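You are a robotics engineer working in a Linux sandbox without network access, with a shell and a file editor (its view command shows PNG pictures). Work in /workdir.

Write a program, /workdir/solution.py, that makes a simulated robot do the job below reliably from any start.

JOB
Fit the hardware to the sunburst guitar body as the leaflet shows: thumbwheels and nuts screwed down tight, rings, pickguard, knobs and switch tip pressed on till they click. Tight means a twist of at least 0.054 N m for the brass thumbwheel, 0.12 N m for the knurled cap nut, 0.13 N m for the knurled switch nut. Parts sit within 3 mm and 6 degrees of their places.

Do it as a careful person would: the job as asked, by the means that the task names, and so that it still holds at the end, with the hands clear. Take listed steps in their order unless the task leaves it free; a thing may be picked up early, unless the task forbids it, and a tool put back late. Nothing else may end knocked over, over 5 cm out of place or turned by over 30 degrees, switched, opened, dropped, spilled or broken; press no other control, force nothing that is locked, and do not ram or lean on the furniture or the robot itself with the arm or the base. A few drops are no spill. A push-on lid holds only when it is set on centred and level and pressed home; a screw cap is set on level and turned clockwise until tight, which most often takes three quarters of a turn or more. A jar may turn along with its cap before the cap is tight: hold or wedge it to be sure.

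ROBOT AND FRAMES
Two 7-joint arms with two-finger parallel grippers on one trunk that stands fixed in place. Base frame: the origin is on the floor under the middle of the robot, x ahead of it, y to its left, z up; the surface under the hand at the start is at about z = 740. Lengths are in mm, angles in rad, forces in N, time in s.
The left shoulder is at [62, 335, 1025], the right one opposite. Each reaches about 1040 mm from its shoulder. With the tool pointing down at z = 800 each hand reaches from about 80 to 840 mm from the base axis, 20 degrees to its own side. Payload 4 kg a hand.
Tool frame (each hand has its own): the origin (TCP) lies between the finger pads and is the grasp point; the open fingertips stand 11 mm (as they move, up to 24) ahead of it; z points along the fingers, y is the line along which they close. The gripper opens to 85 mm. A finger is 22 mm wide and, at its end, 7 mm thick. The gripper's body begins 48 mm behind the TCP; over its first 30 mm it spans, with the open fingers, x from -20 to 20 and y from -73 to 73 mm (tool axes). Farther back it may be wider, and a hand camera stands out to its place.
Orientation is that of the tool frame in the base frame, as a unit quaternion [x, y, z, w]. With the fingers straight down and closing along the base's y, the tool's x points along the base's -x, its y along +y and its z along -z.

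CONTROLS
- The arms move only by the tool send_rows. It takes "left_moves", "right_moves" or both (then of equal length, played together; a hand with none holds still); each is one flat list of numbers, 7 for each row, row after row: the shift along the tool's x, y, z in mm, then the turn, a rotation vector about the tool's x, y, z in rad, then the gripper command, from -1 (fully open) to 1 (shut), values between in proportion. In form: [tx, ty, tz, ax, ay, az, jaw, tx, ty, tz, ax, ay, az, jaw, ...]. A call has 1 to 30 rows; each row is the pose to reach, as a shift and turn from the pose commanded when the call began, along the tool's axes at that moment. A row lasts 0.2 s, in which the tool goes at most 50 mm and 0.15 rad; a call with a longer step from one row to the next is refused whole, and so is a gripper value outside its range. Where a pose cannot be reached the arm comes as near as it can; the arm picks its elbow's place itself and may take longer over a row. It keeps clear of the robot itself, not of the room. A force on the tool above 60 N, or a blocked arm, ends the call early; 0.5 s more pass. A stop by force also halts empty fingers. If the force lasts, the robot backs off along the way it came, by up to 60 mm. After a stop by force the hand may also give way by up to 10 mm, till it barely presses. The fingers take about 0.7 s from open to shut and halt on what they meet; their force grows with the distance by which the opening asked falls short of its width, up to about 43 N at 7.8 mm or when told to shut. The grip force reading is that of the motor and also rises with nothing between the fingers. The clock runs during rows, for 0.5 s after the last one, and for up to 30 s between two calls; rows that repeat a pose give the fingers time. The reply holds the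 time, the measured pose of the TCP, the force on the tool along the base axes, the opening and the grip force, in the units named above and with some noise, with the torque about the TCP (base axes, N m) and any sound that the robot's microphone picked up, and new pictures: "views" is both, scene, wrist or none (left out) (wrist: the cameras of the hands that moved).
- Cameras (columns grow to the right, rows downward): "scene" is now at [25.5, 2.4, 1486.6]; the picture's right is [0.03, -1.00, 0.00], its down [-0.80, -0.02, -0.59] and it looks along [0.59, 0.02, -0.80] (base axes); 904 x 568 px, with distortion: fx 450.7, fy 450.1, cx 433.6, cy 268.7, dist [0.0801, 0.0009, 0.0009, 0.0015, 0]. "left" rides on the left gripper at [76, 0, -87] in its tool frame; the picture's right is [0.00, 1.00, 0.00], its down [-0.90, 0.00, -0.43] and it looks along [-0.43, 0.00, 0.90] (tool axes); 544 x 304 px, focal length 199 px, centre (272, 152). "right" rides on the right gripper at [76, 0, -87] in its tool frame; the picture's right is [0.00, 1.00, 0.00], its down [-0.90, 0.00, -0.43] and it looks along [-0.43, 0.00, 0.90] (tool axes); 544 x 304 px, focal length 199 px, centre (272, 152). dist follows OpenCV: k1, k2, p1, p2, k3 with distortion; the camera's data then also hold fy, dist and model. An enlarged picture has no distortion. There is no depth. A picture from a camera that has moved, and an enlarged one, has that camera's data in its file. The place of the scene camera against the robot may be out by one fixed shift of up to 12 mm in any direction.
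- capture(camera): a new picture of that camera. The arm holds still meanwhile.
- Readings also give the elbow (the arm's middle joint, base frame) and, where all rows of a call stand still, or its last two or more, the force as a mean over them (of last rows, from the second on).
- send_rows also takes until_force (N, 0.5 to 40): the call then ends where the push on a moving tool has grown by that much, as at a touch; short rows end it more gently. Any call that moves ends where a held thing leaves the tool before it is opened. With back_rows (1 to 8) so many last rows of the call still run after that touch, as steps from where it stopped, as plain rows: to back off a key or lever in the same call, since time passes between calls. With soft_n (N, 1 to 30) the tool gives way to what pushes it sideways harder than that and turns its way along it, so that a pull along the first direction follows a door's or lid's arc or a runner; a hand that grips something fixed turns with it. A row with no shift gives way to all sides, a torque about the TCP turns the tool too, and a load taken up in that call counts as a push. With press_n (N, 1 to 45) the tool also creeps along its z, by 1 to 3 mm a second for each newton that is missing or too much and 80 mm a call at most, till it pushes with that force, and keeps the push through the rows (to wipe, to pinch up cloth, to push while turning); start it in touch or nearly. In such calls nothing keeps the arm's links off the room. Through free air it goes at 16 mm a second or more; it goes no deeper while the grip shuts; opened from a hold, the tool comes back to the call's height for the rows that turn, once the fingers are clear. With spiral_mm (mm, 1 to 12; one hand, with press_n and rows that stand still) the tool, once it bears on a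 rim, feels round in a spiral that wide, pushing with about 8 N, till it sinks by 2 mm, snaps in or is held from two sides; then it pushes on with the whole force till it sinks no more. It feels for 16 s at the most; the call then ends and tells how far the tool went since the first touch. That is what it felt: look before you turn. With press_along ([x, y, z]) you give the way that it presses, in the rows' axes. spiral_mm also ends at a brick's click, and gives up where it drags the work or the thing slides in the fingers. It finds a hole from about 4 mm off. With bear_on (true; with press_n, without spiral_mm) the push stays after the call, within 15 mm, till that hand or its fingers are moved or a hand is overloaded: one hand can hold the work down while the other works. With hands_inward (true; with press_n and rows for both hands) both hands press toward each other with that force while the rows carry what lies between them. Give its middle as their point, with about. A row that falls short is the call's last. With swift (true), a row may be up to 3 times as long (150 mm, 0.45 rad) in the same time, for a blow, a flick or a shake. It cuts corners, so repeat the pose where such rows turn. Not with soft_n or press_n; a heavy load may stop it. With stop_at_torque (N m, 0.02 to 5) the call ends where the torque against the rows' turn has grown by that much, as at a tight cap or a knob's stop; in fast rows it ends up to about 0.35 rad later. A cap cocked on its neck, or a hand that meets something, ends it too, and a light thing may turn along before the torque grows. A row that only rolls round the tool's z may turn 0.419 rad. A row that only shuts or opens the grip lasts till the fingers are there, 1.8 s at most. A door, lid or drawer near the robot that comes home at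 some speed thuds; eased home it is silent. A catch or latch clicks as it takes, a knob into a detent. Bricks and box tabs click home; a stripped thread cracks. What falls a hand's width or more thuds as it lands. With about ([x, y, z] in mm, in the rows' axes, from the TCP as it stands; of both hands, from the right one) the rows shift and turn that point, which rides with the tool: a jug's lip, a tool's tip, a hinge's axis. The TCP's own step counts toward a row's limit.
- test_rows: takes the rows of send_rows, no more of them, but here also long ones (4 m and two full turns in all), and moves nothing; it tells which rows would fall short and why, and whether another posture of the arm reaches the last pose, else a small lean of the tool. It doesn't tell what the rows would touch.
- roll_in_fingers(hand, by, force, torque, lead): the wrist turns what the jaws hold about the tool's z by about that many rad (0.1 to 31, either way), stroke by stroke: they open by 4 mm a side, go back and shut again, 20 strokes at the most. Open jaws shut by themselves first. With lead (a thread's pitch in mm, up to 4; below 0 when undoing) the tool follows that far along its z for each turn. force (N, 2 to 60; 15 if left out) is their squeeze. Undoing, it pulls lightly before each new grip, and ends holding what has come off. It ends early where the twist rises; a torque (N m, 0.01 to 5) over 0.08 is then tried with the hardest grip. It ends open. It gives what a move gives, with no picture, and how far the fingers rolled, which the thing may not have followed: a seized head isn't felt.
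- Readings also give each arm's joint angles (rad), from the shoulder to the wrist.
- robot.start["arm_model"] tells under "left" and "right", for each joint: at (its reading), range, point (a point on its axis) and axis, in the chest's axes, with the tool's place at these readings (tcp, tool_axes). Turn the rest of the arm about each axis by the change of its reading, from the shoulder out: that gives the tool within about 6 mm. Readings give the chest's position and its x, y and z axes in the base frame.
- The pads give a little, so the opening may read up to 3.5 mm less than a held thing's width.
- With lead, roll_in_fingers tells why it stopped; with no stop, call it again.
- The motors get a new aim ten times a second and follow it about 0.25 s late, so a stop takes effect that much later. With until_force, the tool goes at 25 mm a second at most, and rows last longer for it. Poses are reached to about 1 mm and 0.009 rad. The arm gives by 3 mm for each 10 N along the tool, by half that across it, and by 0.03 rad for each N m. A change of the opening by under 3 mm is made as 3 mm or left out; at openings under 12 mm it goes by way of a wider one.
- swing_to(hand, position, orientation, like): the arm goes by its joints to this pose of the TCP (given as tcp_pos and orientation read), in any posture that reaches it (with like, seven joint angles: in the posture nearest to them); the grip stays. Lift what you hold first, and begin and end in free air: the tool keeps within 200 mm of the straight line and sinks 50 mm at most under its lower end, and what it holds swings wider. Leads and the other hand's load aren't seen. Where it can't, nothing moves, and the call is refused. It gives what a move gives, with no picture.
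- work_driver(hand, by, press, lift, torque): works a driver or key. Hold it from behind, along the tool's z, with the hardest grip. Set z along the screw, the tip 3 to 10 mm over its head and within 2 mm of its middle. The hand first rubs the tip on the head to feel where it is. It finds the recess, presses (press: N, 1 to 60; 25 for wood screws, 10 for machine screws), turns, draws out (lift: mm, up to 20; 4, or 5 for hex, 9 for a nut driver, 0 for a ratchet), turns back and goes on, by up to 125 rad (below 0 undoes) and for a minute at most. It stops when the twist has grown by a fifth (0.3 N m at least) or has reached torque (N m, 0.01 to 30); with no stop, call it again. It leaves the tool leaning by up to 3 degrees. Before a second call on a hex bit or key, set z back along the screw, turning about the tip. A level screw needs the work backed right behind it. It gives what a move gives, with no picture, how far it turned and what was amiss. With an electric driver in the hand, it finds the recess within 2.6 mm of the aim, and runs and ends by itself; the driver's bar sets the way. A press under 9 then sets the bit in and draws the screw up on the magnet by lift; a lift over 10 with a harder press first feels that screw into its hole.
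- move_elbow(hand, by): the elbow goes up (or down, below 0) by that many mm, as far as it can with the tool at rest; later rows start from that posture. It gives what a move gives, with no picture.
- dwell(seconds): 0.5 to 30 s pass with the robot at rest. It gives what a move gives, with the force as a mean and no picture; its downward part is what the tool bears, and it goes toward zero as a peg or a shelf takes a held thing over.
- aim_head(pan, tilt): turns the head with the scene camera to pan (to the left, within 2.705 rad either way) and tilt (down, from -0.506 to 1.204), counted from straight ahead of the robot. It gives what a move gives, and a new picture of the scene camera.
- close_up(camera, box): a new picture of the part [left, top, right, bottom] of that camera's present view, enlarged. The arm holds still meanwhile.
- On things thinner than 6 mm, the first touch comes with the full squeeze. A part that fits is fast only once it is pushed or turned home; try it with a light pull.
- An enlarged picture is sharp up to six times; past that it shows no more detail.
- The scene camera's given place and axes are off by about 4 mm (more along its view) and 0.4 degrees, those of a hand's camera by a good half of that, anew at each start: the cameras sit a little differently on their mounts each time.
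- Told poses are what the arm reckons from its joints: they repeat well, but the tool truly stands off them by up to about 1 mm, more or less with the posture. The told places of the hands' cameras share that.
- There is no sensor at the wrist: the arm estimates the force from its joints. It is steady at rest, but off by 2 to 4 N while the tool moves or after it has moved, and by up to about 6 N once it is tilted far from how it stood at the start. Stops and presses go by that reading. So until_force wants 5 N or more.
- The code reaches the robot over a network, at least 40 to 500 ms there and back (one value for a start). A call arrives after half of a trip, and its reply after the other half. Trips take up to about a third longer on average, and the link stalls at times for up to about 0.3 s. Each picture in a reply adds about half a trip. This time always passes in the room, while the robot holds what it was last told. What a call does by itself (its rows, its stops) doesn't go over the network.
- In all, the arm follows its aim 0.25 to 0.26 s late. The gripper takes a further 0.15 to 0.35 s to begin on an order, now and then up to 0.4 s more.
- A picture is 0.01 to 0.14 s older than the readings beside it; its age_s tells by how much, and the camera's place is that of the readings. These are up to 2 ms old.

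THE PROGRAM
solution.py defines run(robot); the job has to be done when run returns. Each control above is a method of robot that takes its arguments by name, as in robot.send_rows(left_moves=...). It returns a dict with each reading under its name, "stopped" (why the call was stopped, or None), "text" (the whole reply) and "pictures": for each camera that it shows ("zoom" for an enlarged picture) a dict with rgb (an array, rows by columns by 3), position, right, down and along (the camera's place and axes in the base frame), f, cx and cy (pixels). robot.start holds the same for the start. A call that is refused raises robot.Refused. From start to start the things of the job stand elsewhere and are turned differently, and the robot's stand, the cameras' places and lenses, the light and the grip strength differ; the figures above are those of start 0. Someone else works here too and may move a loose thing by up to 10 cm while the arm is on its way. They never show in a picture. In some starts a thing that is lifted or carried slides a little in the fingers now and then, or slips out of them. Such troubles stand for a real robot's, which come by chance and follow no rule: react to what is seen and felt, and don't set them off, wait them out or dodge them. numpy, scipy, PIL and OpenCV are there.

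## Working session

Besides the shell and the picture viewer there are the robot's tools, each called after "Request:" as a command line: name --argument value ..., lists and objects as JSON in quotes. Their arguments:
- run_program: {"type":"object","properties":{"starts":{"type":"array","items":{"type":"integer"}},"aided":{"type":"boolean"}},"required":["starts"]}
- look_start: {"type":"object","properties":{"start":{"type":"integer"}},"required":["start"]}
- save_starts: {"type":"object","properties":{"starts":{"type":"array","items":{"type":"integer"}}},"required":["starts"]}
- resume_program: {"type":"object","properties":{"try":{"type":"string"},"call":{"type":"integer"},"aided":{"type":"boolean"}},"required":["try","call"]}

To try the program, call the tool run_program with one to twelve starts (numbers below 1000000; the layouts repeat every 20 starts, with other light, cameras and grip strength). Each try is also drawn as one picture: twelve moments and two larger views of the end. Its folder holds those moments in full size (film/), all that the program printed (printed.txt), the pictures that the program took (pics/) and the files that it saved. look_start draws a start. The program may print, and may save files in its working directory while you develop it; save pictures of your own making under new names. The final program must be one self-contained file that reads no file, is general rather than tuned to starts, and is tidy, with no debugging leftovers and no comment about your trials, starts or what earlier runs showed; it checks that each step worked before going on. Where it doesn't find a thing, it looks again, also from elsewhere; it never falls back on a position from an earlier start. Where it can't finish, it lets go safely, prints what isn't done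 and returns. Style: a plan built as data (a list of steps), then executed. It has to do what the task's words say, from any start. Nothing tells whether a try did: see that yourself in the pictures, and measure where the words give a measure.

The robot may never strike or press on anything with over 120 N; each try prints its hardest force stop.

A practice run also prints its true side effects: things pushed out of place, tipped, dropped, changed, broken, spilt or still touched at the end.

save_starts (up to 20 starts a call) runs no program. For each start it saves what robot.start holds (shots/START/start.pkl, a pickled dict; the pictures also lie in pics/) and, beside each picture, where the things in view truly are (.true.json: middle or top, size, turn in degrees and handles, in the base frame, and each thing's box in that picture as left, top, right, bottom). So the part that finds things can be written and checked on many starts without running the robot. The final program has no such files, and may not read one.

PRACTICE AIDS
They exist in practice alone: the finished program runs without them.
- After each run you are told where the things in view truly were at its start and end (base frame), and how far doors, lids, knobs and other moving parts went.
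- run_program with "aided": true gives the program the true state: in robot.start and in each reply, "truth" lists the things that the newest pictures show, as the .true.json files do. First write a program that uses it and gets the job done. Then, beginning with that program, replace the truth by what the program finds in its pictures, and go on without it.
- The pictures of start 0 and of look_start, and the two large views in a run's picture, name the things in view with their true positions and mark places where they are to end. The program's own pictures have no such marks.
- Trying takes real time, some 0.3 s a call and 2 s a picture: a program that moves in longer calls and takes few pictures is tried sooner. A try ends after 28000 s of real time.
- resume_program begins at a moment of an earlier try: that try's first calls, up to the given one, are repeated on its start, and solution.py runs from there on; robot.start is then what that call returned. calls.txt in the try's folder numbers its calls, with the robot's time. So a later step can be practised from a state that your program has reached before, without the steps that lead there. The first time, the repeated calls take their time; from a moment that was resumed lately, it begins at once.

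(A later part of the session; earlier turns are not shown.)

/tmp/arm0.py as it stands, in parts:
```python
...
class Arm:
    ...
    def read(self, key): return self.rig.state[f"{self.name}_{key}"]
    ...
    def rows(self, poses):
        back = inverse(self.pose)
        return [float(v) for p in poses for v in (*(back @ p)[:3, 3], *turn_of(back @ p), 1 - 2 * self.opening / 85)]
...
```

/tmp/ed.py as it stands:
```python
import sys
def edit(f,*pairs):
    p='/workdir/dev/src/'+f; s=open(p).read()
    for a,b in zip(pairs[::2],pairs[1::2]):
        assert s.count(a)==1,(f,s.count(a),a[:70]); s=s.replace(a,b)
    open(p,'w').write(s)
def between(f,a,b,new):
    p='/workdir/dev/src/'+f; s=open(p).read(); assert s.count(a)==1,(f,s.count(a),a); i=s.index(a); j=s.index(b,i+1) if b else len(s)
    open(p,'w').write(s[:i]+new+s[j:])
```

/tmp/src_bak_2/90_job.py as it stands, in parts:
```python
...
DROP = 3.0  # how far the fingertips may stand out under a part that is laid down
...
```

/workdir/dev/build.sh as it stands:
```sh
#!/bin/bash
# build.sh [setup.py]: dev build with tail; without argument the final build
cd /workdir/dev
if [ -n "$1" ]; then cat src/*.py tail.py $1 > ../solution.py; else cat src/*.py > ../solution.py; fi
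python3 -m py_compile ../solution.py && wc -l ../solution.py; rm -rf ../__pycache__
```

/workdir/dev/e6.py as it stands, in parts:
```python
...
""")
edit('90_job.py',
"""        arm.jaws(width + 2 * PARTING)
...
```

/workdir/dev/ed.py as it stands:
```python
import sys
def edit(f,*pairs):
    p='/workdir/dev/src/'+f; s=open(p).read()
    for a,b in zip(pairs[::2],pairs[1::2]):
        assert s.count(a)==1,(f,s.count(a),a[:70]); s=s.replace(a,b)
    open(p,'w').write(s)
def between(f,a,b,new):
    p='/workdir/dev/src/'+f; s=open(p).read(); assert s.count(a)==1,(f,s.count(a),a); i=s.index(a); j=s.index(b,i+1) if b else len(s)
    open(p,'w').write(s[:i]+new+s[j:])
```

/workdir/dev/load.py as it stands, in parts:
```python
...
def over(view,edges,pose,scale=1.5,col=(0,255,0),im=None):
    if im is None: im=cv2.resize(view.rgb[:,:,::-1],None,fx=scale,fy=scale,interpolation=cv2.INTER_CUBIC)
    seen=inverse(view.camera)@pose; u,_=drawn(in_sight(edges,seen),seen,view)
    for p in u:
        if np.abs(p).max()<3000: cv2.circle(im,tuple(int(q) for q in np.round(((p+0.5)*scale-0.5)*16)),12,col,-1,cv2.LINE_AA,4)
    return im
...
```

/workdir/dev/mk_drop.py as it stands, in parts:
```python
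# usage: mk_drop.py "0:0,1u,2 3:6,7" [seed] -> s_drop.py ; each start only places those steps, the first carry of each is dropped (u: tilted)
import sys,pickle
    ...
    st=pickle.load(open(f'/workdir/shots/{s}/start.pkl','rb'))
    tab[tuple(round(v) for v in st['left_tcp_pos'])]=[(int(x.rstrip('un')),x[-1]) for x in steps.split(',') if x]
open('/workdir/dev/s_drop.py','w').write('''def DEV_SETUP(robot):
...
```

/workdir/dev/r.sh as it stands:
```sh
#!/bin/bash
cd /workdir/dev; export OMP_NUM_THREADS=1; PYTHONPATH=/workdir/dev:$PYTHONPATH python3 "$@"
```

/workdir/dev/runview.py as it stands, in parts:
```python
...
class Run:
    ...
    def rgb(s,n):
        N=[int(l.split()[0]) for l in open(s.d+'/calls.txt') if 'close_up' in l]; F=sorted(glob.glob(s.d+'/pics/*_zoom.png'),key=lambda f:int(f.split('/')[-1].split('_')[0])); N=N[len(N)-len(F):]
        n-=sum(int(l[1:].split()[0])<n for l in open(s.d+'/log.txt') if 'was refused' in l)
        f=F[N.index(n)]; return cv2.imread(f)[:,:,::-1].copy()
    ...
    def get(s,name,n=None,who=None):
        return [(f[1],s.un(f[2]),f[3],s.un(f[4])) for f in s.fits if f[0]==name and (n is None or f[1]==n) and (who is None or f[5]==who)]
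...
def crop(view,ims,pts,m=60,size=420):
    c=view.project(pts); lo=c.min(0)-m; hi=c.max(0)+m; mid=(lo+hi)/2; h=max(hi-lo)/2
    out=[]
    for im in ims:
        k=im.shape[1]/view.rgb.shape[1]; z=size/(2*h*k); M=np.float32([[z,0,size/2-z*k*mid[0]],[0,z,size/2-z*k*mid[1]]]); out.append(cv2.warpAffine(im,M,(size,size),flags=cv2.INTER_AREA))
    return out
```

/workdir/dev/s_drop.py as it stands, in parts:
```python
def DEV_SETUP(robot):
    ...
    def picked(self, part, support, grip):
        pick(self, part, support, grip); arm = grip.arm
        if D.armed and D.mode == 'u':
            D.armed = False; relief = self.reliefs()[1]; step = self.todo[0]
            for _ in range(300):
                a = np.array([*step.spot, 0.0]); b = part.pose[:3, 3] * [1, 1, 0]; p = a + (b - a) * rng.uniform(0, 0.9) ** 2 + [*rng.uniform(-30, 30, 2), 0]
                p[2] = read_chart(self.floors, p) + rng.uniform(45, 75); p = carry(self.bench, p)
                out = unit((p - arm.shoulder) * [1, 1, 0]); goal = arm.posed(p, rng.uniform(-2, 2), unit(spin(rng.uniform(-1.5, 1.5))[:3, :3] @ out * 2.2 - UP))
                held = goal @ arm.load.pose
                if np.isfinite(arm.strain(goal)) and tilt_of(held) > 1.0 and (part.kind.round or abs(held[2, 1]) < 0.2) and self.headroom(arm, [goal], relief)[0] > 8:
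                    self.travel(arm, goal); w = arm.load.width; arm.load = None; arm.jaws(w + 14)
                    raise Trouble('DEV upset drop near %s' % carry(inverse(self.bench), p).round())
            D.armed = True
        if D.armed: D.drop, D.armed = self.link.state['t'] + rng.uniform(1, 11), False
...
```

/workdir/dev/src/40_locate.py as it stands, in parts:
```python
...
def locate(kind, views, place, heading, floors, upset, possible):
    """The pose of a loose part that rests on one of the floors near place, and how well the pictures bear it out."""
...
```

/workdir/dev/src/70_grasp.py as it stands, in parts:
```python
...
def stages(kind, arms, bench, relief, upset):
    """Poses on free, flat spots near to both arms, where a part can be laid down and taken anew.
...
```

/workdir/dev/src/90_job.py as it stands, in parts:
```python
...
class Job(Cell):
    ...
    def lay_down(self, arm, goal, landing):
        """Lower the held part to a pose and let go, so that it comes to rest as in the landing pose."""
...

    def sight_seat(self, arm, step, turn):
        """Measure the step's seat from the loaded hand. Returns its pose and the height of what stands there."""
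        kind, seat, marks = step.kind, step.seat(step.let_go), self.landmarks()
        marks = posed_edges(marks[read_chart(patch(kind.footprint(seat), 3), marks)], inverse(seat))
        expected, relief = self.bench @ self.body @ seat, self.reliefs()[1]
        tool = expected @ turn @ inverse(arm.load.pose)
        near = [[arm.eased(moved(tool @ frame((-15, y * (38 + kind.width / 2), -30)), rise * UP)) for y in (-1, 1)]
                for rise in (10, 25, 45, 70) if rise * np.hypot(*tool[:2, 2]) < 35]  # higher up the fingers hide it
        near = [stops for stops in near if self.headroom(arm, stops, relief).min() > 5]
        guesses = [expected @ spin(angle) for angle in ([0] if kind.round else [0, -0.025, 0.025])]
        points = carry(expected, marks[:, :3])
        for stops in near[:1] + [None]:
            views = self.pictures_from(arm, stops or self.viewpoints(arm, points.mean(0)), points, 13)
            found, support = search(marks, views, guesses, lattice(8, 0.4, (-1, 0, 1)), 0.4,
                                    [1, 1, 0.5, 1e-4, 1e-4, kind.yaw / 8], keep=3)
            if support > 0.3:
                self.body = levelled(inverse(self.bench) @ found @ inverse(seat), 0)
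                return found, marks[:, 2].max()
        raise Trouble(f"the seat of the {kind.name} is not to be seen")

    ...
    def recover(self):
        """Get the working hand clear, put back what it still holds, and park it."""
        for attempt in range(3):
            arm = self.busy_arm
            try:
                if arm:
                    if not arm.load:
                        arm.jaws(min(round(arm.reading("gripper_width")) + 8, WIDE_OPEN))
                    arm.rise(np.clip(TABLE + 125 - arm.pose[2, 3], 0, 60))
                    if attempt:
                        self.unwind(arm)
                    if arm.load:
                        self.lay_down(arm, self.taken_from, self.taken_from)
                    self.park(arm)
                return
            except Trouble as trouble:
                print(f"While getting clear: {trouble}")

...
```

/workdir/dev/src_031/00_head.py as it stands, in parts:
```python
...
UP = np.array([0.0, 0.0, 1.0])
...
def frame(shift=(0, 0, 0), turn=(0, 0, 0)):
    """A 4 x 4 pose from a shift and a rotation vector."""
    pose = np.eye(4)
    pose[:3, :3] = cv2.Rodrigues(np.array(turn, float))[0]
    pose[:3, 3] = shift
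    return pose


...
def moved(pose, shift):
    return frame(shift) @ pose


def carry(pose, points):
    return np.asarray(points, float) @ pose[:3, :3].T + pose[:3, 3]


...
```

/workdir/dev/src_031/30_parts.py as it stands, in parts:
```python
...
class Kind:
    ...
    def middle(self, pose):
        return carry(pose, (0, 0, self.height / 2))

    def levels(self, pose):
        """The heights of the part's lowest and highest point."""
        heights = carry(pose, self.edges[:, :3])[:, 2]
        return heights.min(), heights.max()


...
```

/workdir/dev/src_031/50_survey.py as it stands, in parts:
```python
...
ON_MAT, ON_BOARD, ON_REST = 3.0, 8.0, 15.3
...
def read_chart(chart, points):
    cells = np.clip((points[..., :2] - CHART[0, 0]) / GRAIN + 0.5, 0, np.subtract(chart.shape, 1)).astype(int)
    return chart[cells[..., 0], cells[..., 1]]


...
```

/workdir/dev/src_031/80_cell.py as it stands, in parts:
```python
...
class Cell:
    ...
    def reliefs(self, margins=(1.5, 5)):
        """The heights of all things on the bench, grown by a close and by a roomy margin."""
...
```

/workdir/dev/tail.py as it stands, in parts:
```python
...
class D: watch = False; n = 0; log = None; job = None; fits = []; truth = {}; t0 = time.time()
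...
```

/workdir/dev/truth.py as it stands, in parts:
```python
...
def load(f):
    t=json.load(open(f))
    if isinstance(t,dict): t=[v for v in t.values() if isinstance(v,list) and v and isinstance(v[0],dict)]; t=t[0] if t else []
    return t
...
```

```bash
cd /workdir/dev; python3 - <<'E'
from ed import *
edit('90_job.py','''    def sight_seat(self, arm, step, turn):
''','''    def put_back(self, arm):
        """Lay the held part down where it came from; a round one that came off the body goes on a free spot."""
        kind, pose = arm.load.kind, self.taken_from
        underside = np.r_[kind.middle(pose)[:2], kind.levels(pose)[0]]
        if kind.round and underside[2] > ON_REST + 5:
            stage = next(stages(kind, self.arms, self.bench, self.reliefs()[0], False), frame(underside))
            pose = moved(pose, stage[:3, 3] + DROP * UP - underside)
        self.lay_down(arm, pose, pose)

    def sight_seat(self, arm, step, turn):
''','''                        self.lay_down(arm, self.taken_from, self.taken_from)
''','''                        self.put_back(arm)
''')
E
awk 'length>120' src/*.py; diff -r src src_031; cat s_none.py; ls s_*.py; cat > t_l29.py <<'E'
from runview import *
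import time
R=Run('031_start29')
N,a,k,r=R.get('locate',245)[0]
t=time.time(); p,s=locate(*a[:6],lambda p:1); print(p[:3,2],a[0].middle(p),s,time.time()-t)
E
./r.sh t_l29.py
```

```text
diff -r src/40_locate.py src_031/40_locate.py
59,60c59
<     keep = 36 if kind.round and upset == 2 else 12
<     free = max((best(way, [1, 1, 1, 0.12, 0.12, kind.yaw], keep) for way in ways_up if way), key=lambda fit: fit[1])
---
>     free = max((best(way, [1, 1, 1, 0.12, 0.12, kind.yaw], 12) for way in ways_up if way), key=lambda fit: fit[1])
diff -r src/70_grasp.py src_031/70_grasp.py
27c27
<     return [main, *([flat_sides] if upset else LESSER_HOLDS.get(kind, []))]
---
>     return [main, *([flat_sides] * (not kind.round) if upset else LESSER_HOLDS.get(kind, []))]
diff -r src/90_job.py src_031/90_job.py
82c82
<         if support < least + (0.26 if FACE in floors else 0.12) or tilt_of(pose) > 0.7:
---
>         if support < least + 0.12 or tilt_of(pose) > 0.7:
200,208d199
<     def put_back(self, arm):
<         """Lay the held part down where it came from; a round one that came off the body goes on a free spot."""
<         kind, pose = arm.load.kind, self.taken_from
<         underside = np.r_[kind.middle(pose)[:2], kind.levels(pose)[0]]
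<         if kind.round and underside[2] > ON_REST + 5:
<             stage = next(stages(kind, self.arms, self.bench, self.reliefs()[0], False), frame(underside))
<             pose = moved(pose, stage[:3, 3] + DROP * UP - underside)
<         self.lay_down(arm, pose, pose)
< 
353c344
<                         self.put_back(arm)
---
>                         self.lay_down(arm, self.taken_from, self.taken_from)
def DEV_SETUP(robot): pass
s_drop.py
s_exp.py
s_none.py
s_post.py
s_reach.py
s_sub.py
s_watch.py
[-0.83  0.56  0.  ] [486.76   1.54 781.59] 0.5514816029356415 14.154046297073364
```

```bash
cd /workdir/dev; python3 - <<'E'
s=open('mk_drop.py').read()
s=s.replace("x.rstrip('un')","x.rstrip('unc')")
s=s.replace("if D.armed and D.mode == 'u':","if D.armed and D.mode in 'uc':")
s=s.replace("                p[2] = read_chart(self.floors, p) + rng.uniform(45, 75); p","""                if D.mode == 'c': p = np.array([[0, 46.9, 0], [0, -46.9, 0], [0, -125, 0]][rng.integers(3)], float) + [rng.uniform(-18, 18), rng.uniform(-7, 7), 0]
                p[2] = read_chart(self.floors, p) + rng.uniform(45, 75); p""")
open('mk_drop.py','w').write(s)
E
python3 mk_drop.py "2:4c,5c,0c 5:4c,11c,5c 9:12c,4c,15c 14:5c,16c,1c" 7; ./build.sh s_drop.py
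```

```text
1785 ../solution.py
```

Request:
run_program --starts '[2,5,9,14]'

```text
start 2: the program ran to its end; ended at 808 s after 336 calls; force stops 0; side effects: none; picture: runs/032_start2/film.png
truly, at the start (base frame, mm): chrome pickup middle [408.0, 346.0, 760.0], turned -84.0 degrees; chrome pickup middle [544.0, 456.0, 757.0], turned -160.0 degrees; saddle bridge middle [782.0, -367.0, 747.0], turned 18.0 degrees; tailpiece bar middle [675.0, -509.0, 746.0], turned -60.0 degrees; switch washer middle [560.0, -325.0, 756.0], turned -90.0 degrees; pickup ring middle [558.0, 328.0, 752.0], turned 36.0 degrees; pickup ring middle [422.0, 448.0, 749.0], turned -179.0 degrees; black pickguard middle [653.0, 336.0, 757.0], turned -86.0 degrees; brass thumbwheel middle [500.0, -370.0, 757.0], turned -90.0 degrees; knurled cap nut middle [699.0, -269.0, 746.0], turned -35.0 degrees; brass thumbwheel middle [500.0, -315.0, 757.0], turned -90.0 degrees; knurled cap nut middle [367.0, -234.0, 746.0], turned 104.0 degrees; gold volume knob middle [681.0, -313.0, 756.0], turned 40.0 degrees; gold volume knob middle [414.0, -352.0, 756.0], turned -179.0 degrees; black tone knob middle [455.0, -528.0, 748.0], turned 124.0 degrees; knurled switch nut middle [560.0, -380.0, 758.0], turned -90.0 degrees
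truly, at the end (base frame, mm): chrome pickup middle [408.0, 346.0, 760.0], turned -84.0 degrees; chrome pickup middle [544.0, 456.0, 757.0], turned -160.0 degrees; saddle bridge middle [782.0, -367.0, 747.0], turned 18.0 degrees; tailpiece bar middle [675.0, -509.0, 746.0], turned -60.0 degrees; switch washer middle [559.0, -325.0, 756.0], turned -90.0 degrees; pickup ring middle [558.0, 328.0, 752.0], turned 36.0 degrees; pickup ring middle [422.0, 448.0, 749.0], turned -179.0 degrees; black pickguard middle [653.0, 336.0, 757.0], turned -86.0 degrees; brass thumbwheel middle [512.0, 51.0, 795.0], turned -52.0 degrees; knurled cap nut middle [573.0, -157.0, 782.0], turned -180.0 degrees; brass thumbwheel middle [596.0, -143.0, 794.0], turned -45.0 degrees; knurled cap nut middle [589.0, 102.0, 811.0], turned -162.0 degrees; gold volume knob middle [680.0, -313.0, 756.0], turned 40.0 degrees; gold volume knob middle [413.0, -352.0, 756.0], turned -179.0 degrees; black tone knob middle [455.0, -528.0, 748.0], turned 124.0 degrees; knurled switch nut middle [559.0, -380.0, 758.0], turned -90.0 degrees
cap nut: the fingers closed to 0.0 mm, not on the cap nut
cap nut: DEV upset drop near [ -18. -127.   91.]
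cap nut: the fingers closed to 0.0 mm, not on the cap nut
cap nut: the fingers met something over the cap nut
cap nut: DEV upset drop near [ -18. -130.   92.]
cap nut: the fingers closed to 0.0 mm, not on the cap nut
thumbwheel: DEV upset drop near [ 13. -48.  86.]
Stopped: dev limit. Not fitted: thumbwheel, tailpiece, bridge, pickup, pickup, pickup ring, pickup ring, pickguard, black knob, gold knob, gold knob, switch washer, switch nut, switch tip.

start 5: the program ran to its end; ended at 922 s after 338 calls; force stops 0; side effects: none; picture: runs/032_start5/film.png
truly, at the start (base frame, mm): chrome pickup middle [545.0, 255.0, 760.0], turned 143.0 degrees; chrome pickup middle [547.0, 346.0, 757.0], turned -133.0 degrees; saddle bridge middle [653.0, -627.0, 747.0], turned -84.0 degrees; tailpiece bar middle [724.0, -396.0, 753.0], turned -127.0 degrees; switch washer middle [560.0, -425.0, 756.0], turned -90.0 degrees; pickup ring middle [818.0, 178.0, 744.0], turned 101.0 degrees; pickup ring middle [437.0, 171.0, 752.0], turned -107.0 degrees; black pickguard middle [676.0, 222.0, 757.0], turned -90.0 degrees; brass thumbwheel middle [500.0, -470.0, 757.0], turned -90.0 degrees; knurled cap nut middle [536.0, -636.0, 746.0], turned 31.0 degrees; brass thumbwheel middle [500.0, -415.0, 757.0], turned -90.0 degrees; knurled cap nut middle [771.0, -593.0, 746.0], turned 98.0 degrees; gold volume knob middle [828.0, -472.0, 748.0], turned -171.0 degrees; gold volume knob middle [387.0, -506.0, 751.0], turned 141.0 degrees; black tone knob middle [826.0, -375.0, 748.0], turned -90.0 degrees; knurled switch nut middle [560.0, -480.0, 758.0], turned -90.0 degrees
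truly, at the end (base frame, mm): chrome pickup middle [545.0, 255.0, 760.0], turned 143.0 degrees; chrome pickup middle [547.0, 346.0, 757.0], turned -133.0 degrees; saddle bridge middle [653.0, -627.0, 747.0], turned -84.0 degrees; tailpiece bar middle [724.0, -396.0, 753.0], turned -127.0 degrees; switch washer middle [560.0, -425.0, 756.0], turned -90.0 degrees; pickup ring middle [818.0, 178.0, 744.0], turned 101.0 degrees; pickup ring middle [437.0, 171.0, 752.0], turned -107.0 degrees; black pickguard middle [676.0, 222.0, 757.0], turned -90.0 degrees; brass thumbwheel middle [500.0, -470.0, 757.0], turned -90.0 degrees; knurled cap nut middle [586.0, -3.0, 811.0], turned 19.0 degrees; brass thumbwheel middle [500.0, -415.0, 757.0], turned -90.0 degrees; knurled cap nut middle [504.0, -5.0, 811.0], turned 68.0 degrees; gold volume knob middle [828.0, -472.0, 748.0], turned -171.0 degrees; gold volume knob middle [387.0, -506.0, 751.0], turned 142.0 degrees; black tone knob middle [443.0, 20.0, 796.0], turned -10.0 degrees; knurled switch nut middle [560.0, -480.0, 758.0], turned -90.0 degrees
cap nut: DEV upset drop near [  -1. -129.  104.]
black knob: DEV upset drop near [ 16.  50. 108.]
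cap nut: DEV upset drop near [ -16. -125.  102.]
Stopped: dev limit. Not fitted: thumbwheel, thumbwheel, tailpiece, bridge, pickup, pickup, pickup ring, pickup ring, pickguard, gold knob, gold knob, switch washer, switch nut, switch tip.

start 9: the program ran to its end; ended at 544 s after 267 calls; force stops 0; side effects: none; picture: runs/032_start9/film.png
truly, at the start (base frame, mm): chrome pickup middle [362.0, 421.0, 760.0], turned 144.0 degrees; chrome pickup middle [538.0, 382.0, 760.0], turned 0.0 degrees; saddle bridge middle [634.0, -365.0, 755.0], turned -9.0 degrees; tailpiece bar middle [757.0, -371.0, 746.0], turned -38.0 degrees; switch washer middle [510.0, -325.0, 756.0], turned -90.0 degrees; pickup ring middle [715.0, 251.0, 744.0], turned 33.0 degrees; pickup ring middle [466.0, 356.0, 752.0], turned -170.0 degrees; black pickguard middle [607.0, 339.0, 757.0], turned -92.0 degrees; brass thumbwheel middle [450.0, -370.0, 757.0], turned -90.0 degrees; knurled cap nut middle [341.0, -373.0, 749.0], turned -28.0 degrees; brass thumbwheel middle [450.0, -315.0, 757.0], turned -90.0 degrees; knurled cap nut middle [456.0, -503.0, 746.0], turned -161.0 degrees; gold volume knob middle [369.0, -518.0, 748.0], turned -130.0 degrees; gold volume knob middle [513.0, -434.0, 756.0], turned -75.0 degrees; black tone knob middle [506.0, -489.0, 748.0], turned 9.0 degrees; knurled switch nut middle [510.0, -380.0, 758.0], turned -90.0 degrees
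truly, at the end (base frame, mm): chrome pickup middle [362.0, 421.0, 760.0], turned 144.0 degrees; chrome pickup middle [538.0, 382.0, 760.0], turned 0.0 degrees; saddle bridge middle [634.0, -365.0, 755.0], turned -9.0 degrees; tailpiece bar middle [757.0, -371.0, 746.0], turned -38.0 degrees; switch washer middle [510.0, -325.0, 756.0], turned -90.0 degrees; pickup ring middle [715.0, 251.0, 744.0], turned 33.0 degrees; pickup ring middle [466.0, 356.0, 752.0], turned -170.0 degrees; black pickguard middle [607.0, 339.0, 757.0], turned -92.0 degrees; brass thumbwheel middle [450.0, -370.0, 757.0], turned -90.0 degrees; knurled cap nut middle [512.0, -108.0, 780.0], turned 65.0 degrees; brass thumbwheel middle [450.0, -315.0, 757.0], turned -90.0 degrees; knurled cap nut middle [461.0, 100.0, 811.0], turned -85.0 degrees; gold volume knob middle [517.0, -91.0, 786.0], turned 177.0 degrees; gold volume knob middle [389.0, 71.0, 796.0], turned -15.0 degrees; black tone knob middle [506.0, -489.0, 748.0], turned 9.0 degrees; knurled switch nut middle [588.0, -166.0, 788.0], turned -161.0 degrees
gold knob: DEV upset drop near [  8. -45. 107.]
cap nut: DEV upset drop near [ -4. -50. 106.]
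cap nut: the fingers closed to 0.0 mm, not on the cap nut
switch nut: DEV upset drop near [  -8. -123.  100.]
Stopped: dev limit. Not fitted: thumbwheel, thumbwheel, tailpiece, bridge, cap nut, pickup, pickup, pickup ring, pickup ring, pickguard, black knob, gold knob, switch washer, switch tip.

start 14: the program ran to its end; ended at 540 s after 237 calls; force stops 0; side effects: none; picture: runs/032_start14/film.png
truly, at the start (base frame, mm): chrome pickup middle [322.0, 418.0, 752.0], turned -169.0 degrees; chrome pickup middle [366.0, 320.0, 759.0], turned 88.0 degrees; saddle bridge middle [589.0, -298.0, 755.0], turned 12.0 degrees; tailpiece bar middle [697.0, -319.0, 746.0], turned 134.0 degrees; switch washer middle [460.0, -275.0, 756.0], turned -90.0 degrees; pickup ring middle [542.0, 489.0, 752.0], turned -97.0 degrees; pickup ring middle [518.0, 325.0, 752.0], turned -81.0 degrees; black pickguard middle [649.0, 387.0, 757.0], turned -91.0 degrees; brass thumbwheel middle [400.0, -320.0, 757.0], turned -90.0 degrees; knurled cap nut middle [622.0, -220.0, 746.0], turned -148.0 degrees; brass thumbwheel middle [400.0, -265.0, 757.0], turned -90.0 degrees; knurled cap nut middle [554.0, -387.0, 754.0], turned -167.0 degrees; gold volume knob middle [536.0, -442.0, 748.0], turned 23.0 degrees; gold volume knob middle [470.0, -456.0, 748.0], turned 137.0 degrees; black tone knob middle [259.0, -225.0, 748.0], turned -59.0 degrees; knurled switch nut middle [460.0, -330.0, 758.0], turned -90.0 degrees
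truly, at the end (base frame, mm): chrome pickup middle [322.0, 418.0, 752.0], turned -169.0 degrees; chrome pickup middle [366.0, 320.0, 759.0], turned 88.0 degrees; saddle bridge middle [589.0, -298.0, 755.0], turned 12.0 degrees; tailpiece bar middle [697.0, -319.0, 746.0], turned 134.0 degrees; switch washer middle [460.0, -275.0, 756.0], turned -90.0 degrees; pickup ring middle [542.0, 489.0, 752.0], turned -97.0 degrees; pickup ring middle [518.0, 325.0, 752.0], turned -81.0 degrees; black pickguard middle [649.0, 387.0, 757.0], turned -91.0 degrees; brass thumbwheel middle [444.0, -102.0, 783.0], turned 3.0 degrees; knurled cap nut middle [494.0, 150.0, 811.0], turned -128.0 degrees; brass thumbwheel middle [489.0, 100.0, 795.0], turned -54.0 degrees; knurled cap nut middle [460.0, -110.0, 780.0], turned -67.0 degrees; gold volume knob middle [536.0, -442.0, 748.0], turned 23.0 degrees; gold volume knob middle [470.0, -456.0, 748.0], turned 137.0 degrees; black tone knob middle [259.0, -225.0, 748.0], turned -59.0 degrees; knurled switch nut middle [460.0, -330.0, 758.0], turned -90.0 degrees
cap nut: DEV upset drop near [   4. -126.  108.]
switch tip: DEV upset drop near [   7. -132.   85.]
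switch tip: the switch tip slipped from the fingers
thumbwheel: DEV upset drop near [  11. -121.   87.]
Stopped: dev limit. Not fitted: thumbwheel, tailpiece, bridge, cap nut, pickup, pickup, pickup ring, pickup ring, pickguard, black knob, gold knob, gold knob, switch washer, switch nut.
```

```bash
cd /workdir/dev; for s in 2 5 9 14; do echo "=== $s"; grep -E "RESULT|TROUBLE|plan|locate|STEP" ../runs/032_start$s/log.txt | cut -c1-150; done
```

```text
=== 2
[23 55s] STEP cap nut (-41, 151) real 76
[32 70s]    locate cap nut [ 366.4 -234.1  740.1] t0 off [ 1. -2.  0.] sup 0.43 2s
[36 78s]    locate cap nut [ 366.5 -234.3  740.3] t0 off [ 1. -1.  0.] sup 0.43 8s
[36 78s]    locate switch washer [ 372.8 -234.9  740. ] t0 off [ 7. -2. -5.] sup 0.09 0s
[36 78s]    locate switch nut [ 365.9 -233.   743.2] t0 off [-0. -0.  0.] sup 0.26 0s
[36 78s]    plan direct left cost 0.10 w 16/4 tips [ 0.  -0.   1.8] pitch 0 pick tilt 0 2s
[45 106s] !! TROUBLE the fingers closed to 0.0 mm, not on the cap nut
[56 126s]    locate cap nut [ 698.5 -269.2  740.2] t0 off [1. 2. 0.] sup 0.69 4s
[56 126s]    plan direct right cost 0.85 w 16/2 tips [0.  5.  4.8] pitch 0 pick tilt 0 2s
[67 158s] !! TROUBLE DEV upset drop near [ -18. -127.   91.]
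[85 193s]    locate cap nut [ 348.4 -239.8  743. ] t0 off [-18.  -6.   3.] sup 0.12 2s
[89 201s]    locate cap nut [ 348.8 -244.4  752. ] t180 off [-18. -10.  -0.] sup 0.12 6s
[96 218s]    locate cap nut [ 553.2 -154.3  781.2] t89 off [ 8. -2.  1.] sup 0.66 9s
[100 232s]    locate cap nut [ 553.4 -153.9  781.2] t87 off [ 4. -1.  2.] sup 0.55 14s
[100 232s]    plan RELAY [-112.   244.1   14. ] t90 right cost 0.53 w 12/4 tips [-4.2  0.   6. ] pitch 90 pick tilt 3 10s
[106 266s] !! TROUBLE the fingers closed to 0.0 mm, not on the cap nut
[118 286s]    locate cap nut [ 711.3 -290.   747.8] t77 off [ 12. -15.   3.] sup 0.25 4s
[122 297s]    locate cap nut [ 707.4 -288.9  747.1] t83 off [  9. -12.   2.] sup 0.21 8s
[129 316s]    locate cap nut [ 376.5 -196.1  739.7] t0 off [ 1. -0. -0.] sup 0.60 2s
[129 316s]    plan direct left cost 0.17 w 16/4 tips [ 0.  -2.5  3.2] pitch 0 pick tilt 0 1s
[158 370s] RESULT ok cap nut c 315
[158 370s] STEP cap nut (41, 151) real 482
[162 374s]    locate cap nut [ 556.1 -157.7  781.9] t90 off [ 3. -4. -0.] sup 0.64 6s
[166 386s]    locate cap nut [ 555.7 -157.5  781. ] t88 off [ 1. -2. -1.] sup 0.57 17s
[166 386s]    plan direct right cost 2.13 w 16/4 tips [ 0.   1.5 -5.6] pitch 35 pick tilt 53 6s
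[172 426s] !! TROUBLE the fingers met something over the cap nut
[184 446s]    locate cap nut [ 555.3 -157.5  781.8] t89 off [-0.  0. -0.] sup 0.51 8s
[188 459s]    locate cap nut [ 555.3 -157.4  781.6] t92 off [-0.  0. -1.] sup 0.52 16s
[188 459s]    plan direct right cost 2.61 w 16/4 tips [-0.  -2.5 -2. ] pitch 55 pick tilt 38 7s
[198 505s] !! TROUBLE DEV upset drop near [ -18. -130.   92.]
[216 538s]    locate cap nut [ 571.5 -162.4  781.1] t91 off [19. -4. -1.] sup 0.69 6s
[220 550s]    locate cap nut [ 571.7 -162.3  781.4] t90 off [10. -2. -1.] sup 0.58 14s
[220 550s]    plan RELAY [-112.   244.1   14. ] t90 right cost 0.58 w 12/4 tips [-4.2  0.   6. ] pitch 90 pick tilt 0 13s
[226 588s] !! TROUBLE the fingers closed to 0.0 mm, not on the cap nut
[238 606s]    locate cap nut [ 572.6 -157.3  774. ] t0 off [ 1. -1. -2.] sup 0.43 6s
[242 618s]    locate cap nut [ 572.  -163.3  781. ] t90 off [-0. -0. -1.] sup 0.45 14s
[249 645s]    locate cap nut [510.5 100.7 804.5] t0 off [ 10. -15.  19.] sup 0.70 6s
[249 645s]    plan direct left cost 0.25 w 16/4 tips [ 0.  -2.5 -1.2] pitch 0 pick tilt 0 1s
[275 696s] RESULT ok cap nut c 326
[275 696s] STEP thumbwheel (-37, 101) real 972
[282 704s]    locate thumbwheel [ 499.6 -314.9  755.3] t0 off [ 2. -2.  0.] sup 0.83 2s
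[282 704s]    plan direct right cost 0.02 w 18/4 tips [ 0.  -0.  -3.5] pitch 0 pick tilt 0 1s
[292 727s] !! TROUBLE DEV upset drop near [ 13. -48.  86.]
[307 754s]    locate thumbwheel [ 499.4 -370.3  755.3] t0 off [ 2. -2.  0.] sup 0.79 1s
[307 754s]    plan direct right cost 0.02 w 18/4 tips [ 0.  -0.  -3.5] pitch 0 pick tilt 0 0s
[333 801s] RESULT ok thumbwheel c 105
[333 801s] !! TROUBLE dev limit
=== 5
[23 62s] STEP cap nut (-41, 151) real 86
[33 82s]    locate cap nut [ 535.6 -635.6  739.9] t0 off [ 3. -1. -0.] sup 0.42 3s
[37 91s]    locate cap nut [ 535.2 -635.5  740. ] t0 off [ 1. -1.  0.] sup 0.36 5s
[37 91s]    locate switch washer [ 530.3 -635.   740.1] t0 off [-4. -0. -5.] sup 0.13 0s
[37 91s]    locate switch nut [ 534.6 -634.9  739.9] t0 off [ 0.  0. -3.] sup 0.26 0s
[37 91s]    plan direct right cost 0.12 w 16/4 tips [ 0.  -0.   1.8] pitch 0 pick tilt 0 1s
[47 121s] !! TROUBLE DEV upset drop near [  -1. -129.  104.]
[59 144s]    locate cap nut [ 769.9 -594.   740.9] t1 off [ 1. -1.  1.] sup 0.53 2s
[59 144s]    plan direct right cost 0.48 w 16/4 tips [ 0.  -2.2  2.3] pitch 6 pick tilt 6 0s
[85 200s] RESULT ok cap nut c 138
[85 200s] STEP black knob (-100.4, 177) real 261
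[94 218s]    locate black knob [ 825.6 -375.5  739.6] t0 off [ 1.  1. -0.] sup 0.68 2s
[94 218s]    plan direct right cost 1.27 w 25/4 tips [-0.  -2.6  6.6] pitch 25 pick tilt 25 3s
[105 248s] !! TROUBLE DEV upset drop near [ 16.  50. 108.]
[119 278s]    locate black knob [ 812.9 -360.6  754.5] t180 off [-13.  15.   0.] sup 0.11 2s
[123 289s]    locate black knob [ 813.  -360.6  754.5] t180 off [-13.  15.   0.] sup 0.09 6s
[130 308s]    locate black knob [589.2 -73.  786.1] t1 off [ 2. -2.  1.] sup 0.55 6s
[134 322s]    locate black knob [588.5 -73.1 785. ] t0 off [ 0. -1.  0.] sup 0.48 15s
[134 322s]    plan direct left cost 0.06 w 25/4 tips [ 0.  -0.   2.5] pitch 0 pick tilt 0 0s
[160 388s] RESULT ok black knob c 188
[160 388s] STEP cap nut (41, 151) real 516
[167 399s]    locate cap nut [ 533.8 -650.4  750. ] t99 off [-2. -9.  3.] sup 0.18 2s
[171 408s]    locate cap nut [ 529.7 -643.5  740. ] t0 off [-5. -8. -0.] sup 0.09 5s
[178 425s]    locate cap nut [ 527.6 -370.3  747.6] t89 off [-1.  1.  2.] sup 0.65 3s
[182 436s]    locate cap nut [ 527.6 -370.2  748. ] t90 off [-1.  1.  2.] sup 0.61 8s
[182 436s]    plan RELAY [-112.   244.1   14. ] t90 right cost 0.25 w 12/4 tips [-2.2  0.   6. ] pitch 90 pick tilt 0 12s
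[193 487s] !! TROUBLE DEV upset drop near [ -16. -125.  102.]
[211 526s]    locate cap nut [ 521.9 -367.2  746.9] t63 off [-1. -1.  2.] sup 0.19 3s
[215 536s]    locate cap nut [ 513.8 -354.8  752. ] t180 off [-8. 17. -2.] sup 0.13 7s
[222 555s]    locate cap nut [ 568.2 -281.9  785.9] t180 off [ 7. -8. -0.] sup 0.63 7s
[226 569s]    locate cap nut [ 568.7 -282.   786. ] t180 off [ 4. -4.  0.] sup 0.59 13s
[226 569s]    plan RELAY [-28.  286.1  19. ] t90 left cost 3.08 w 16/4 tips [ 0.  -3.5  1.6] pitch 120 pick tilt 60 10s
[247 637s]    locate cap nut [514.2 124.2 747.8] t91 off [ -2. -19.  -8.] sup 0.11 3s
[251 647s]    locate cap nut [519.4 121.6 748. ] t0 off [ -1. -18.  -2.] sup 0.08 8s
[260 674s]    locate cap nut [ 559.4 -480.7  748. ] t0 off [ 0. -0. -0.] sup 0.36 3s
[264 684s]    locate cap nut [ 561.9 -482.   761.6] t140 off [-1.  0.  3.] sup 0.37 7s
[264 684s]    locate switch washer [ 558.3 -480.9  755.4] t0 off [-1. -0.  2.] sup 0.18 0s
[264 684s]    locate switch nut [ 559.6 -480.2  755. ] t0 off [0. 0. 4.] sup 0.54 0s
[271 705s]    locate cap nut [529.5 104.5 749.7] t86 off [-0.  2.  1.] sup 0.49 8s
[275 720s]    locate cap nut [530.2 104.8 750.8] t90 off [0. 2. 2.] sup 0.54 19s
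[275 720s]    plan RELAY [-112.   244.1   14. ] t90 right cost 0.32 w 12/4 tips [ 1.8 -5.   6. ] pitch 90 pick tilt 0 14s
[296 797s]    locate cap nut [448.7 102.6 752.6] t99 off [8. 9. 1.] sup 0.46 2s
[300 806s]    locate cap nut [447.9 103.  750.9] t90 off [ 3.  5. -0.] sup 0.43 6s
[300 806s]    locate switch washer [423.9  93.6 740. ] t0 off [-16.  -8. -10.] sup 0.15 0s
[300 806s]    locate switch nut [443.9 113.4 740. ] t0 off [ 4. 12. -8.] sup 0.26 0s
[300 806s]    plan direct right cost 1.95 w 16/4 tips [ 0.   2.2 -3. ] pitch 45 pick tilt 45 6s
[335 915s] !! TROUBLE the cap nut could not be fitted
[335 915s] RESULT FAILED cap nut c
[338 922s] !! TROUBLE dev limit
=== 9
[23 56s] STEP gold knob (-113, 121) real 93
[33 74s]    locate gold knob [ 368.3 -517.5  739.8] t0 off [-1.  0. -0.] sup 0.72 2s
[33 74s]    plan direct right cost 0.05 w 25/4 tips [ 0.  -0.   2.5] pitch 0 pick tilt 0 1s
[43 95s] !! TROUBLE DEV upset drop near [  8. -45. 107.]
[55 115s]    locate gold knob [ 513.2 -433.5  748.5] t0 off [-1. -1.  0.] sup 0.67 2s
[55 115s]    plan direct right cost 0.04 w 25/4 tips [ 0.  -0.   1.8] pitch 0 pick tilt 0 0s
[80 156s] RESULT ok gold knob c 99
[80 156s] STEP cap nut (-41, 151) real 221
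[87 165s]    locate cap nut [ 344.  -372.7  744. ] t34 off [-1.  0.  3.] sup 0.71 2s
[87 165s]    plan direct left cost 0.76 w 16/4 tips [0.  2.3 3. ] pitch 6 pick tilt 28 1s
[99 195s] !! TROUBLE DEV upset drop near [ -4. -50. 106.]
[111 217s]    locate cap nut [ 456.3 -502.8  740.3] t0 off [ 0. -1.  0.] sup 0.67 2s
[111 217s]    plan direct right cost 0.10 w 16/4 tips [ 0.  -0.   1.8] pitch 0 pick tilt 0 1s
[117 229s] !! TROUBLE the fingers closed to 0.0 mm, not on the cap nut
[129 249s]    locate cap nut [ 340.9 -366.2  752. ] t180 off [ 0.  6. -3.] sup 0.03 2s
[133 257s]    locate cap nut [ 342.5 -371.8  748. ] t0 off [2. 1. 5.] sup 0.04 6s
[140 273s]    locate cap nut [ 494.2 -541.3  739.6] t0 off [-1. -1. -0.] sup 0.66 2s
[140 273s]    plan direct right cost 0.12 w 16/4 tips [ 0.  -0.   2.5] pitch 0 pick tilt 0 1s
[166 322s] RESULT ok cap nut c 166
[166 322s] STEP switch nut (85.8, -115) real 452
[173 331s]    locate switch nut [ 510.3 -379.6  754.8] t0 off [-0. -1. -0.] sup 0.72 1s
[173 331s]    plan direct right cost 0.04 w 18/4 tips [ 0.  -0.  -3.5] pitch 0 pick tilt 0 1s
[185 366s] !! TROUBLE DEV upset drop near [  -8. -123.  100.]
[198 390s]    locate switch nut [ 508.9 -380.6  750.8] t17 off [-1. -0. -4.] sup 0.27 1s
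[202 397s]    locate switch nut [ 510.9 -377.9  748.8] t16 off [ 0.  2. -6.] sup 0.26 3s
[211 414s]    locate switch nut [ 515.7 -268.2  748.5] t90 off [-4.  3.  6.] sup 0.65 2s
[215 422s]    locate switch nut [ 509.6 -269.   749.4] t90 off [-2.  1.  6.] sup 0.44 5s
[215 422s]    locate cap nut [ 510.8 -270.5  739.9] t0 off [-4. -0.  3.] sup 0.16 0s
[215 422s]    locate switch washer [ 500.9 -264.4  743. ] t0 off [-14.   6.   1.] sup 0.11 0s
[215 422s]    plan RELAY [-113.4  243.8   13.7] t58 right cost 3.07 w 6/4 tips [ 0.3 -0.8  3. ] pitch 90 pick tilt 10 10s
[236 484s]    locate switch nut [384.6 197.5 743.1] t0 off [-2. -1.  0.] sup 0.83 1s
[236 484s]    plan direct right cost 0.48 w 18/4 tips [ 0. -0.  1.] pitch 0 pick tilt 0 1s
[262 534s] RESULT ok switch nut c 213
[262 534s] !! TROUBLE dev limit
=== 14
[23 59s] STEP cap nut (41, 151) real 85
[33 77s]    locate cap nut [ 554.1 -386.8  748.1] t0 off [ 1. -0.  0.] sup 0.64 3s
[33 77s]    plan direct right cost 0.11 w 16/4 tips [ 0.  -0.   1.8] pitch 0 pick tilt 0 1s
[43 103s] !! TROUBLE DEV upset drop near [   4. -126.  108.]
[56 129s]    locate cap nut [ 621.9 -220.1  740.1] t0 off [ 2. -1.  0.] sup 0.64 3s
[56 129s]    plan direct right cost 0.54 w 16/4 tips [-0.  -5.   4.8] pitch 0 pick tilt 0 2s
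[82 181s] RESULT ok cap nut c 123
[82 181s] STEP switch tip (85.8, -115) real 244
[89 193s]    locate switch tip [ 500.7 -290.7  753.2] t86 off [ 4. -2. -3.] sup 0.61 2s
[93 201s]    locate switch tip [ 500.9 -290.7  752.6] t85 off [ 2. -1. -3.] sup 0.46 6s
[93 201s]    plan direct right cost 2.19 w 12/4 tips [-0.  -3.3  2.8] pitch 45 pick tilt 40 8s
[103 238s] !! TROUBLE DEV upset drop near [   7. -132.   85.]
[120 273s]    locate switch tip [ 481.7 -288.   764.9] t180 off [-17.  11.   3.] sup 0.03 2s
[124 282s]    locate switch tip [ 482.2 -287.6  748. ] t0 off [-17.  11.   3.] sup 0.03 6s
[131 299s]    locate switch tip [ 508.  -127.3  790.9] t87 off [ 6. -1. -2.] sup 0.51 7s
[135 312s]    locate switch tip [ 507.3 -127.4  789.6] t83 off [ 3. -0. -3.] sup 0.46 16s
[135 312s]    plan direct right cost 2.16 w 12/4 tips [0.  5.4 4.8] pitch 35 pick tilt 49 6s
[168 410s] !! TROUBLE the switch tip slipped from the fingers
[179 430s] RESULT ok switch tip c 248
[179 430s] STEP thumbwheel (37, 101) real 595
[187 443s]    locate thumbwheel [ 399.4 -319.8  755.3] t0 off [-1.  0.  0.] sup 0.51 1s
[187 443s]    plan direct right cost 0.02 w 18/4 tips [ 0.  -0.  -3.5] pitch 0 pick tilt 0 1s
[197 465s] !! TROUBLE DEV upset drop near [  11. -121.   87.]
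[208 483s]    locate thumbwheel [ 400.3 -264.6  755. ] t0 off [-0.  1. -0.] sup 0.71 1s
[208 483s]    plan direct right cost 0.02 w 18/4 tips [ 0.  -0.  -3.5] pitch 0 pick tilt 0 0s
[234 533s] RESULT ok thumbwheel c 103
[234 533s] !! TROUBLE dev limit
```

```bash
cd /workdir/dev; sed -n '/^\[96 /,/^\[118 /p;/^\[216 /,/^\[242 /p' ../runs/032_start2/log.txt | cut -c1-170; sed -n '101,107p;221,227p' ../runs/032_start2/calls.txt | cut -c1-200; cat > v32.py <<'E'
from runview import *
R=Run('032_start2'); rows=[]
for n in (100,162,220,238):
    for N,a,k,r in R.get('locate',n)[:1]:
        kind,views=a[0],a[1]; pose=r[0]; row=[]
        for v in views[:2]:
            im=over(v,kind.edges,pose,2); raw=cv2.resize(v.rgb[:,:,::-1],None,fx=2,fy=2,interpolation=cv2.INTER_CUBIC)
            row+=crop(v,[raw,im],carry(pose,kind.shell),70,280)
        rows.append(np.hstack(row)); print(n,pose[:3,2],kind.middle(pose),r[1])
cv2.imwrite('/workdir/dev/v.png',np.vstack(rows))
E
./r.sh v32.py
```

```text
[96 218s]    locate cap nut [ 553.2 -154.3  781.2] t89 off [ 8. -2.  1.] sup 0.66 9s
[100 232s]    locate cap nut [ 553.4 -153.9  781.2] t87 off [ 4. -1.  2.] sup 0.55 14s
[100 232s]    plan RELAY [-112.   244.1   14. ] t90 right cost 0.53 w 12/4 tips [-4.2  0.   6. ] pitch 90 pick tilt 3 10s
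[103 260s]    pick shift [ 0.11  0.06 -0.12] turn [-0.  0. -0.] sup 0.65
[106 266s] !! TROUBLE the fingers closed to 0.0 mm, not on the cap nut
[114 280s]    follow_body shift [ 0.08 -0.22  0.34] turn [-0.  0.  0.] sup 0.76
[118 286s]    locate cap nut [ 711.3 -290.   747.8] t77 off [ 12. -15.   3.] sup 0.25 4s
[216 538s]    locate cap nut [ 571.5 -162.4  781.1] t91 off [19. -4. -1.] sup 0.69 6s
[220 550s]    locate cap nut [ 571.7 -162.3  781.4] t90 off [10. -2. -1.] sup 0.58 14s
[220 550s]    plan RELAY [-112.   244.1   14. ] t90 right cost 0.58 w 12/4 tips [-4.2  0.   6. ] pitch 90 pick tilt 0 13s
[223 582s]    pick shift [0.19 0.04 0.03] turn [ 0. -0.  0.] sup 0.66
[226 588s] !! TROUBLE the fingers closed to 0.0 mm, not on the cap nut
[234 602s]    follow_body shift [0.32 0.03 0.4 ] turn [-0.  0.  0.] sup 0.75
[238 606s]    locate cap nut [ 572.6 -157.3  774. ] t0 off [ 1. -1. -2.] sup 0.43 6s
[242 618s]    locate cap nut [ 572.  -163.3  781. ] t90 off [-0. -0. -1.] sup 0.45 14s
101 257.3 s send_rows
102 259.6 s send_rows
103 259.7 s close_up
104 261.4 s send_rows
105 264.6 s send_rows
106 265.8 s send_rows
107 267.5 s send_rows
221 579.2 s send_rows
222 581.5 s send_rows
223 581.6 s close_up
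224 583.3 s send_rows
225 586.6 s send_rows
226 587.9 s send_rows
227 589.5 s send_rows
100 [-0.44  0.9   0.05] [ 550.7  -148.5   781.54] 0.5461066306646312
162 [-0.45  0.89  0.  ] [ 553.46 -152.38  781.95] 0.6358008537394181
220 [ 0.02  1.   -0.01] [ 571.8  -156.34  781.37] 0.5772986528948917
238 [-0.  0.  1.] [ 572.63 -157.29  779.98] 0.4295940094569582
```

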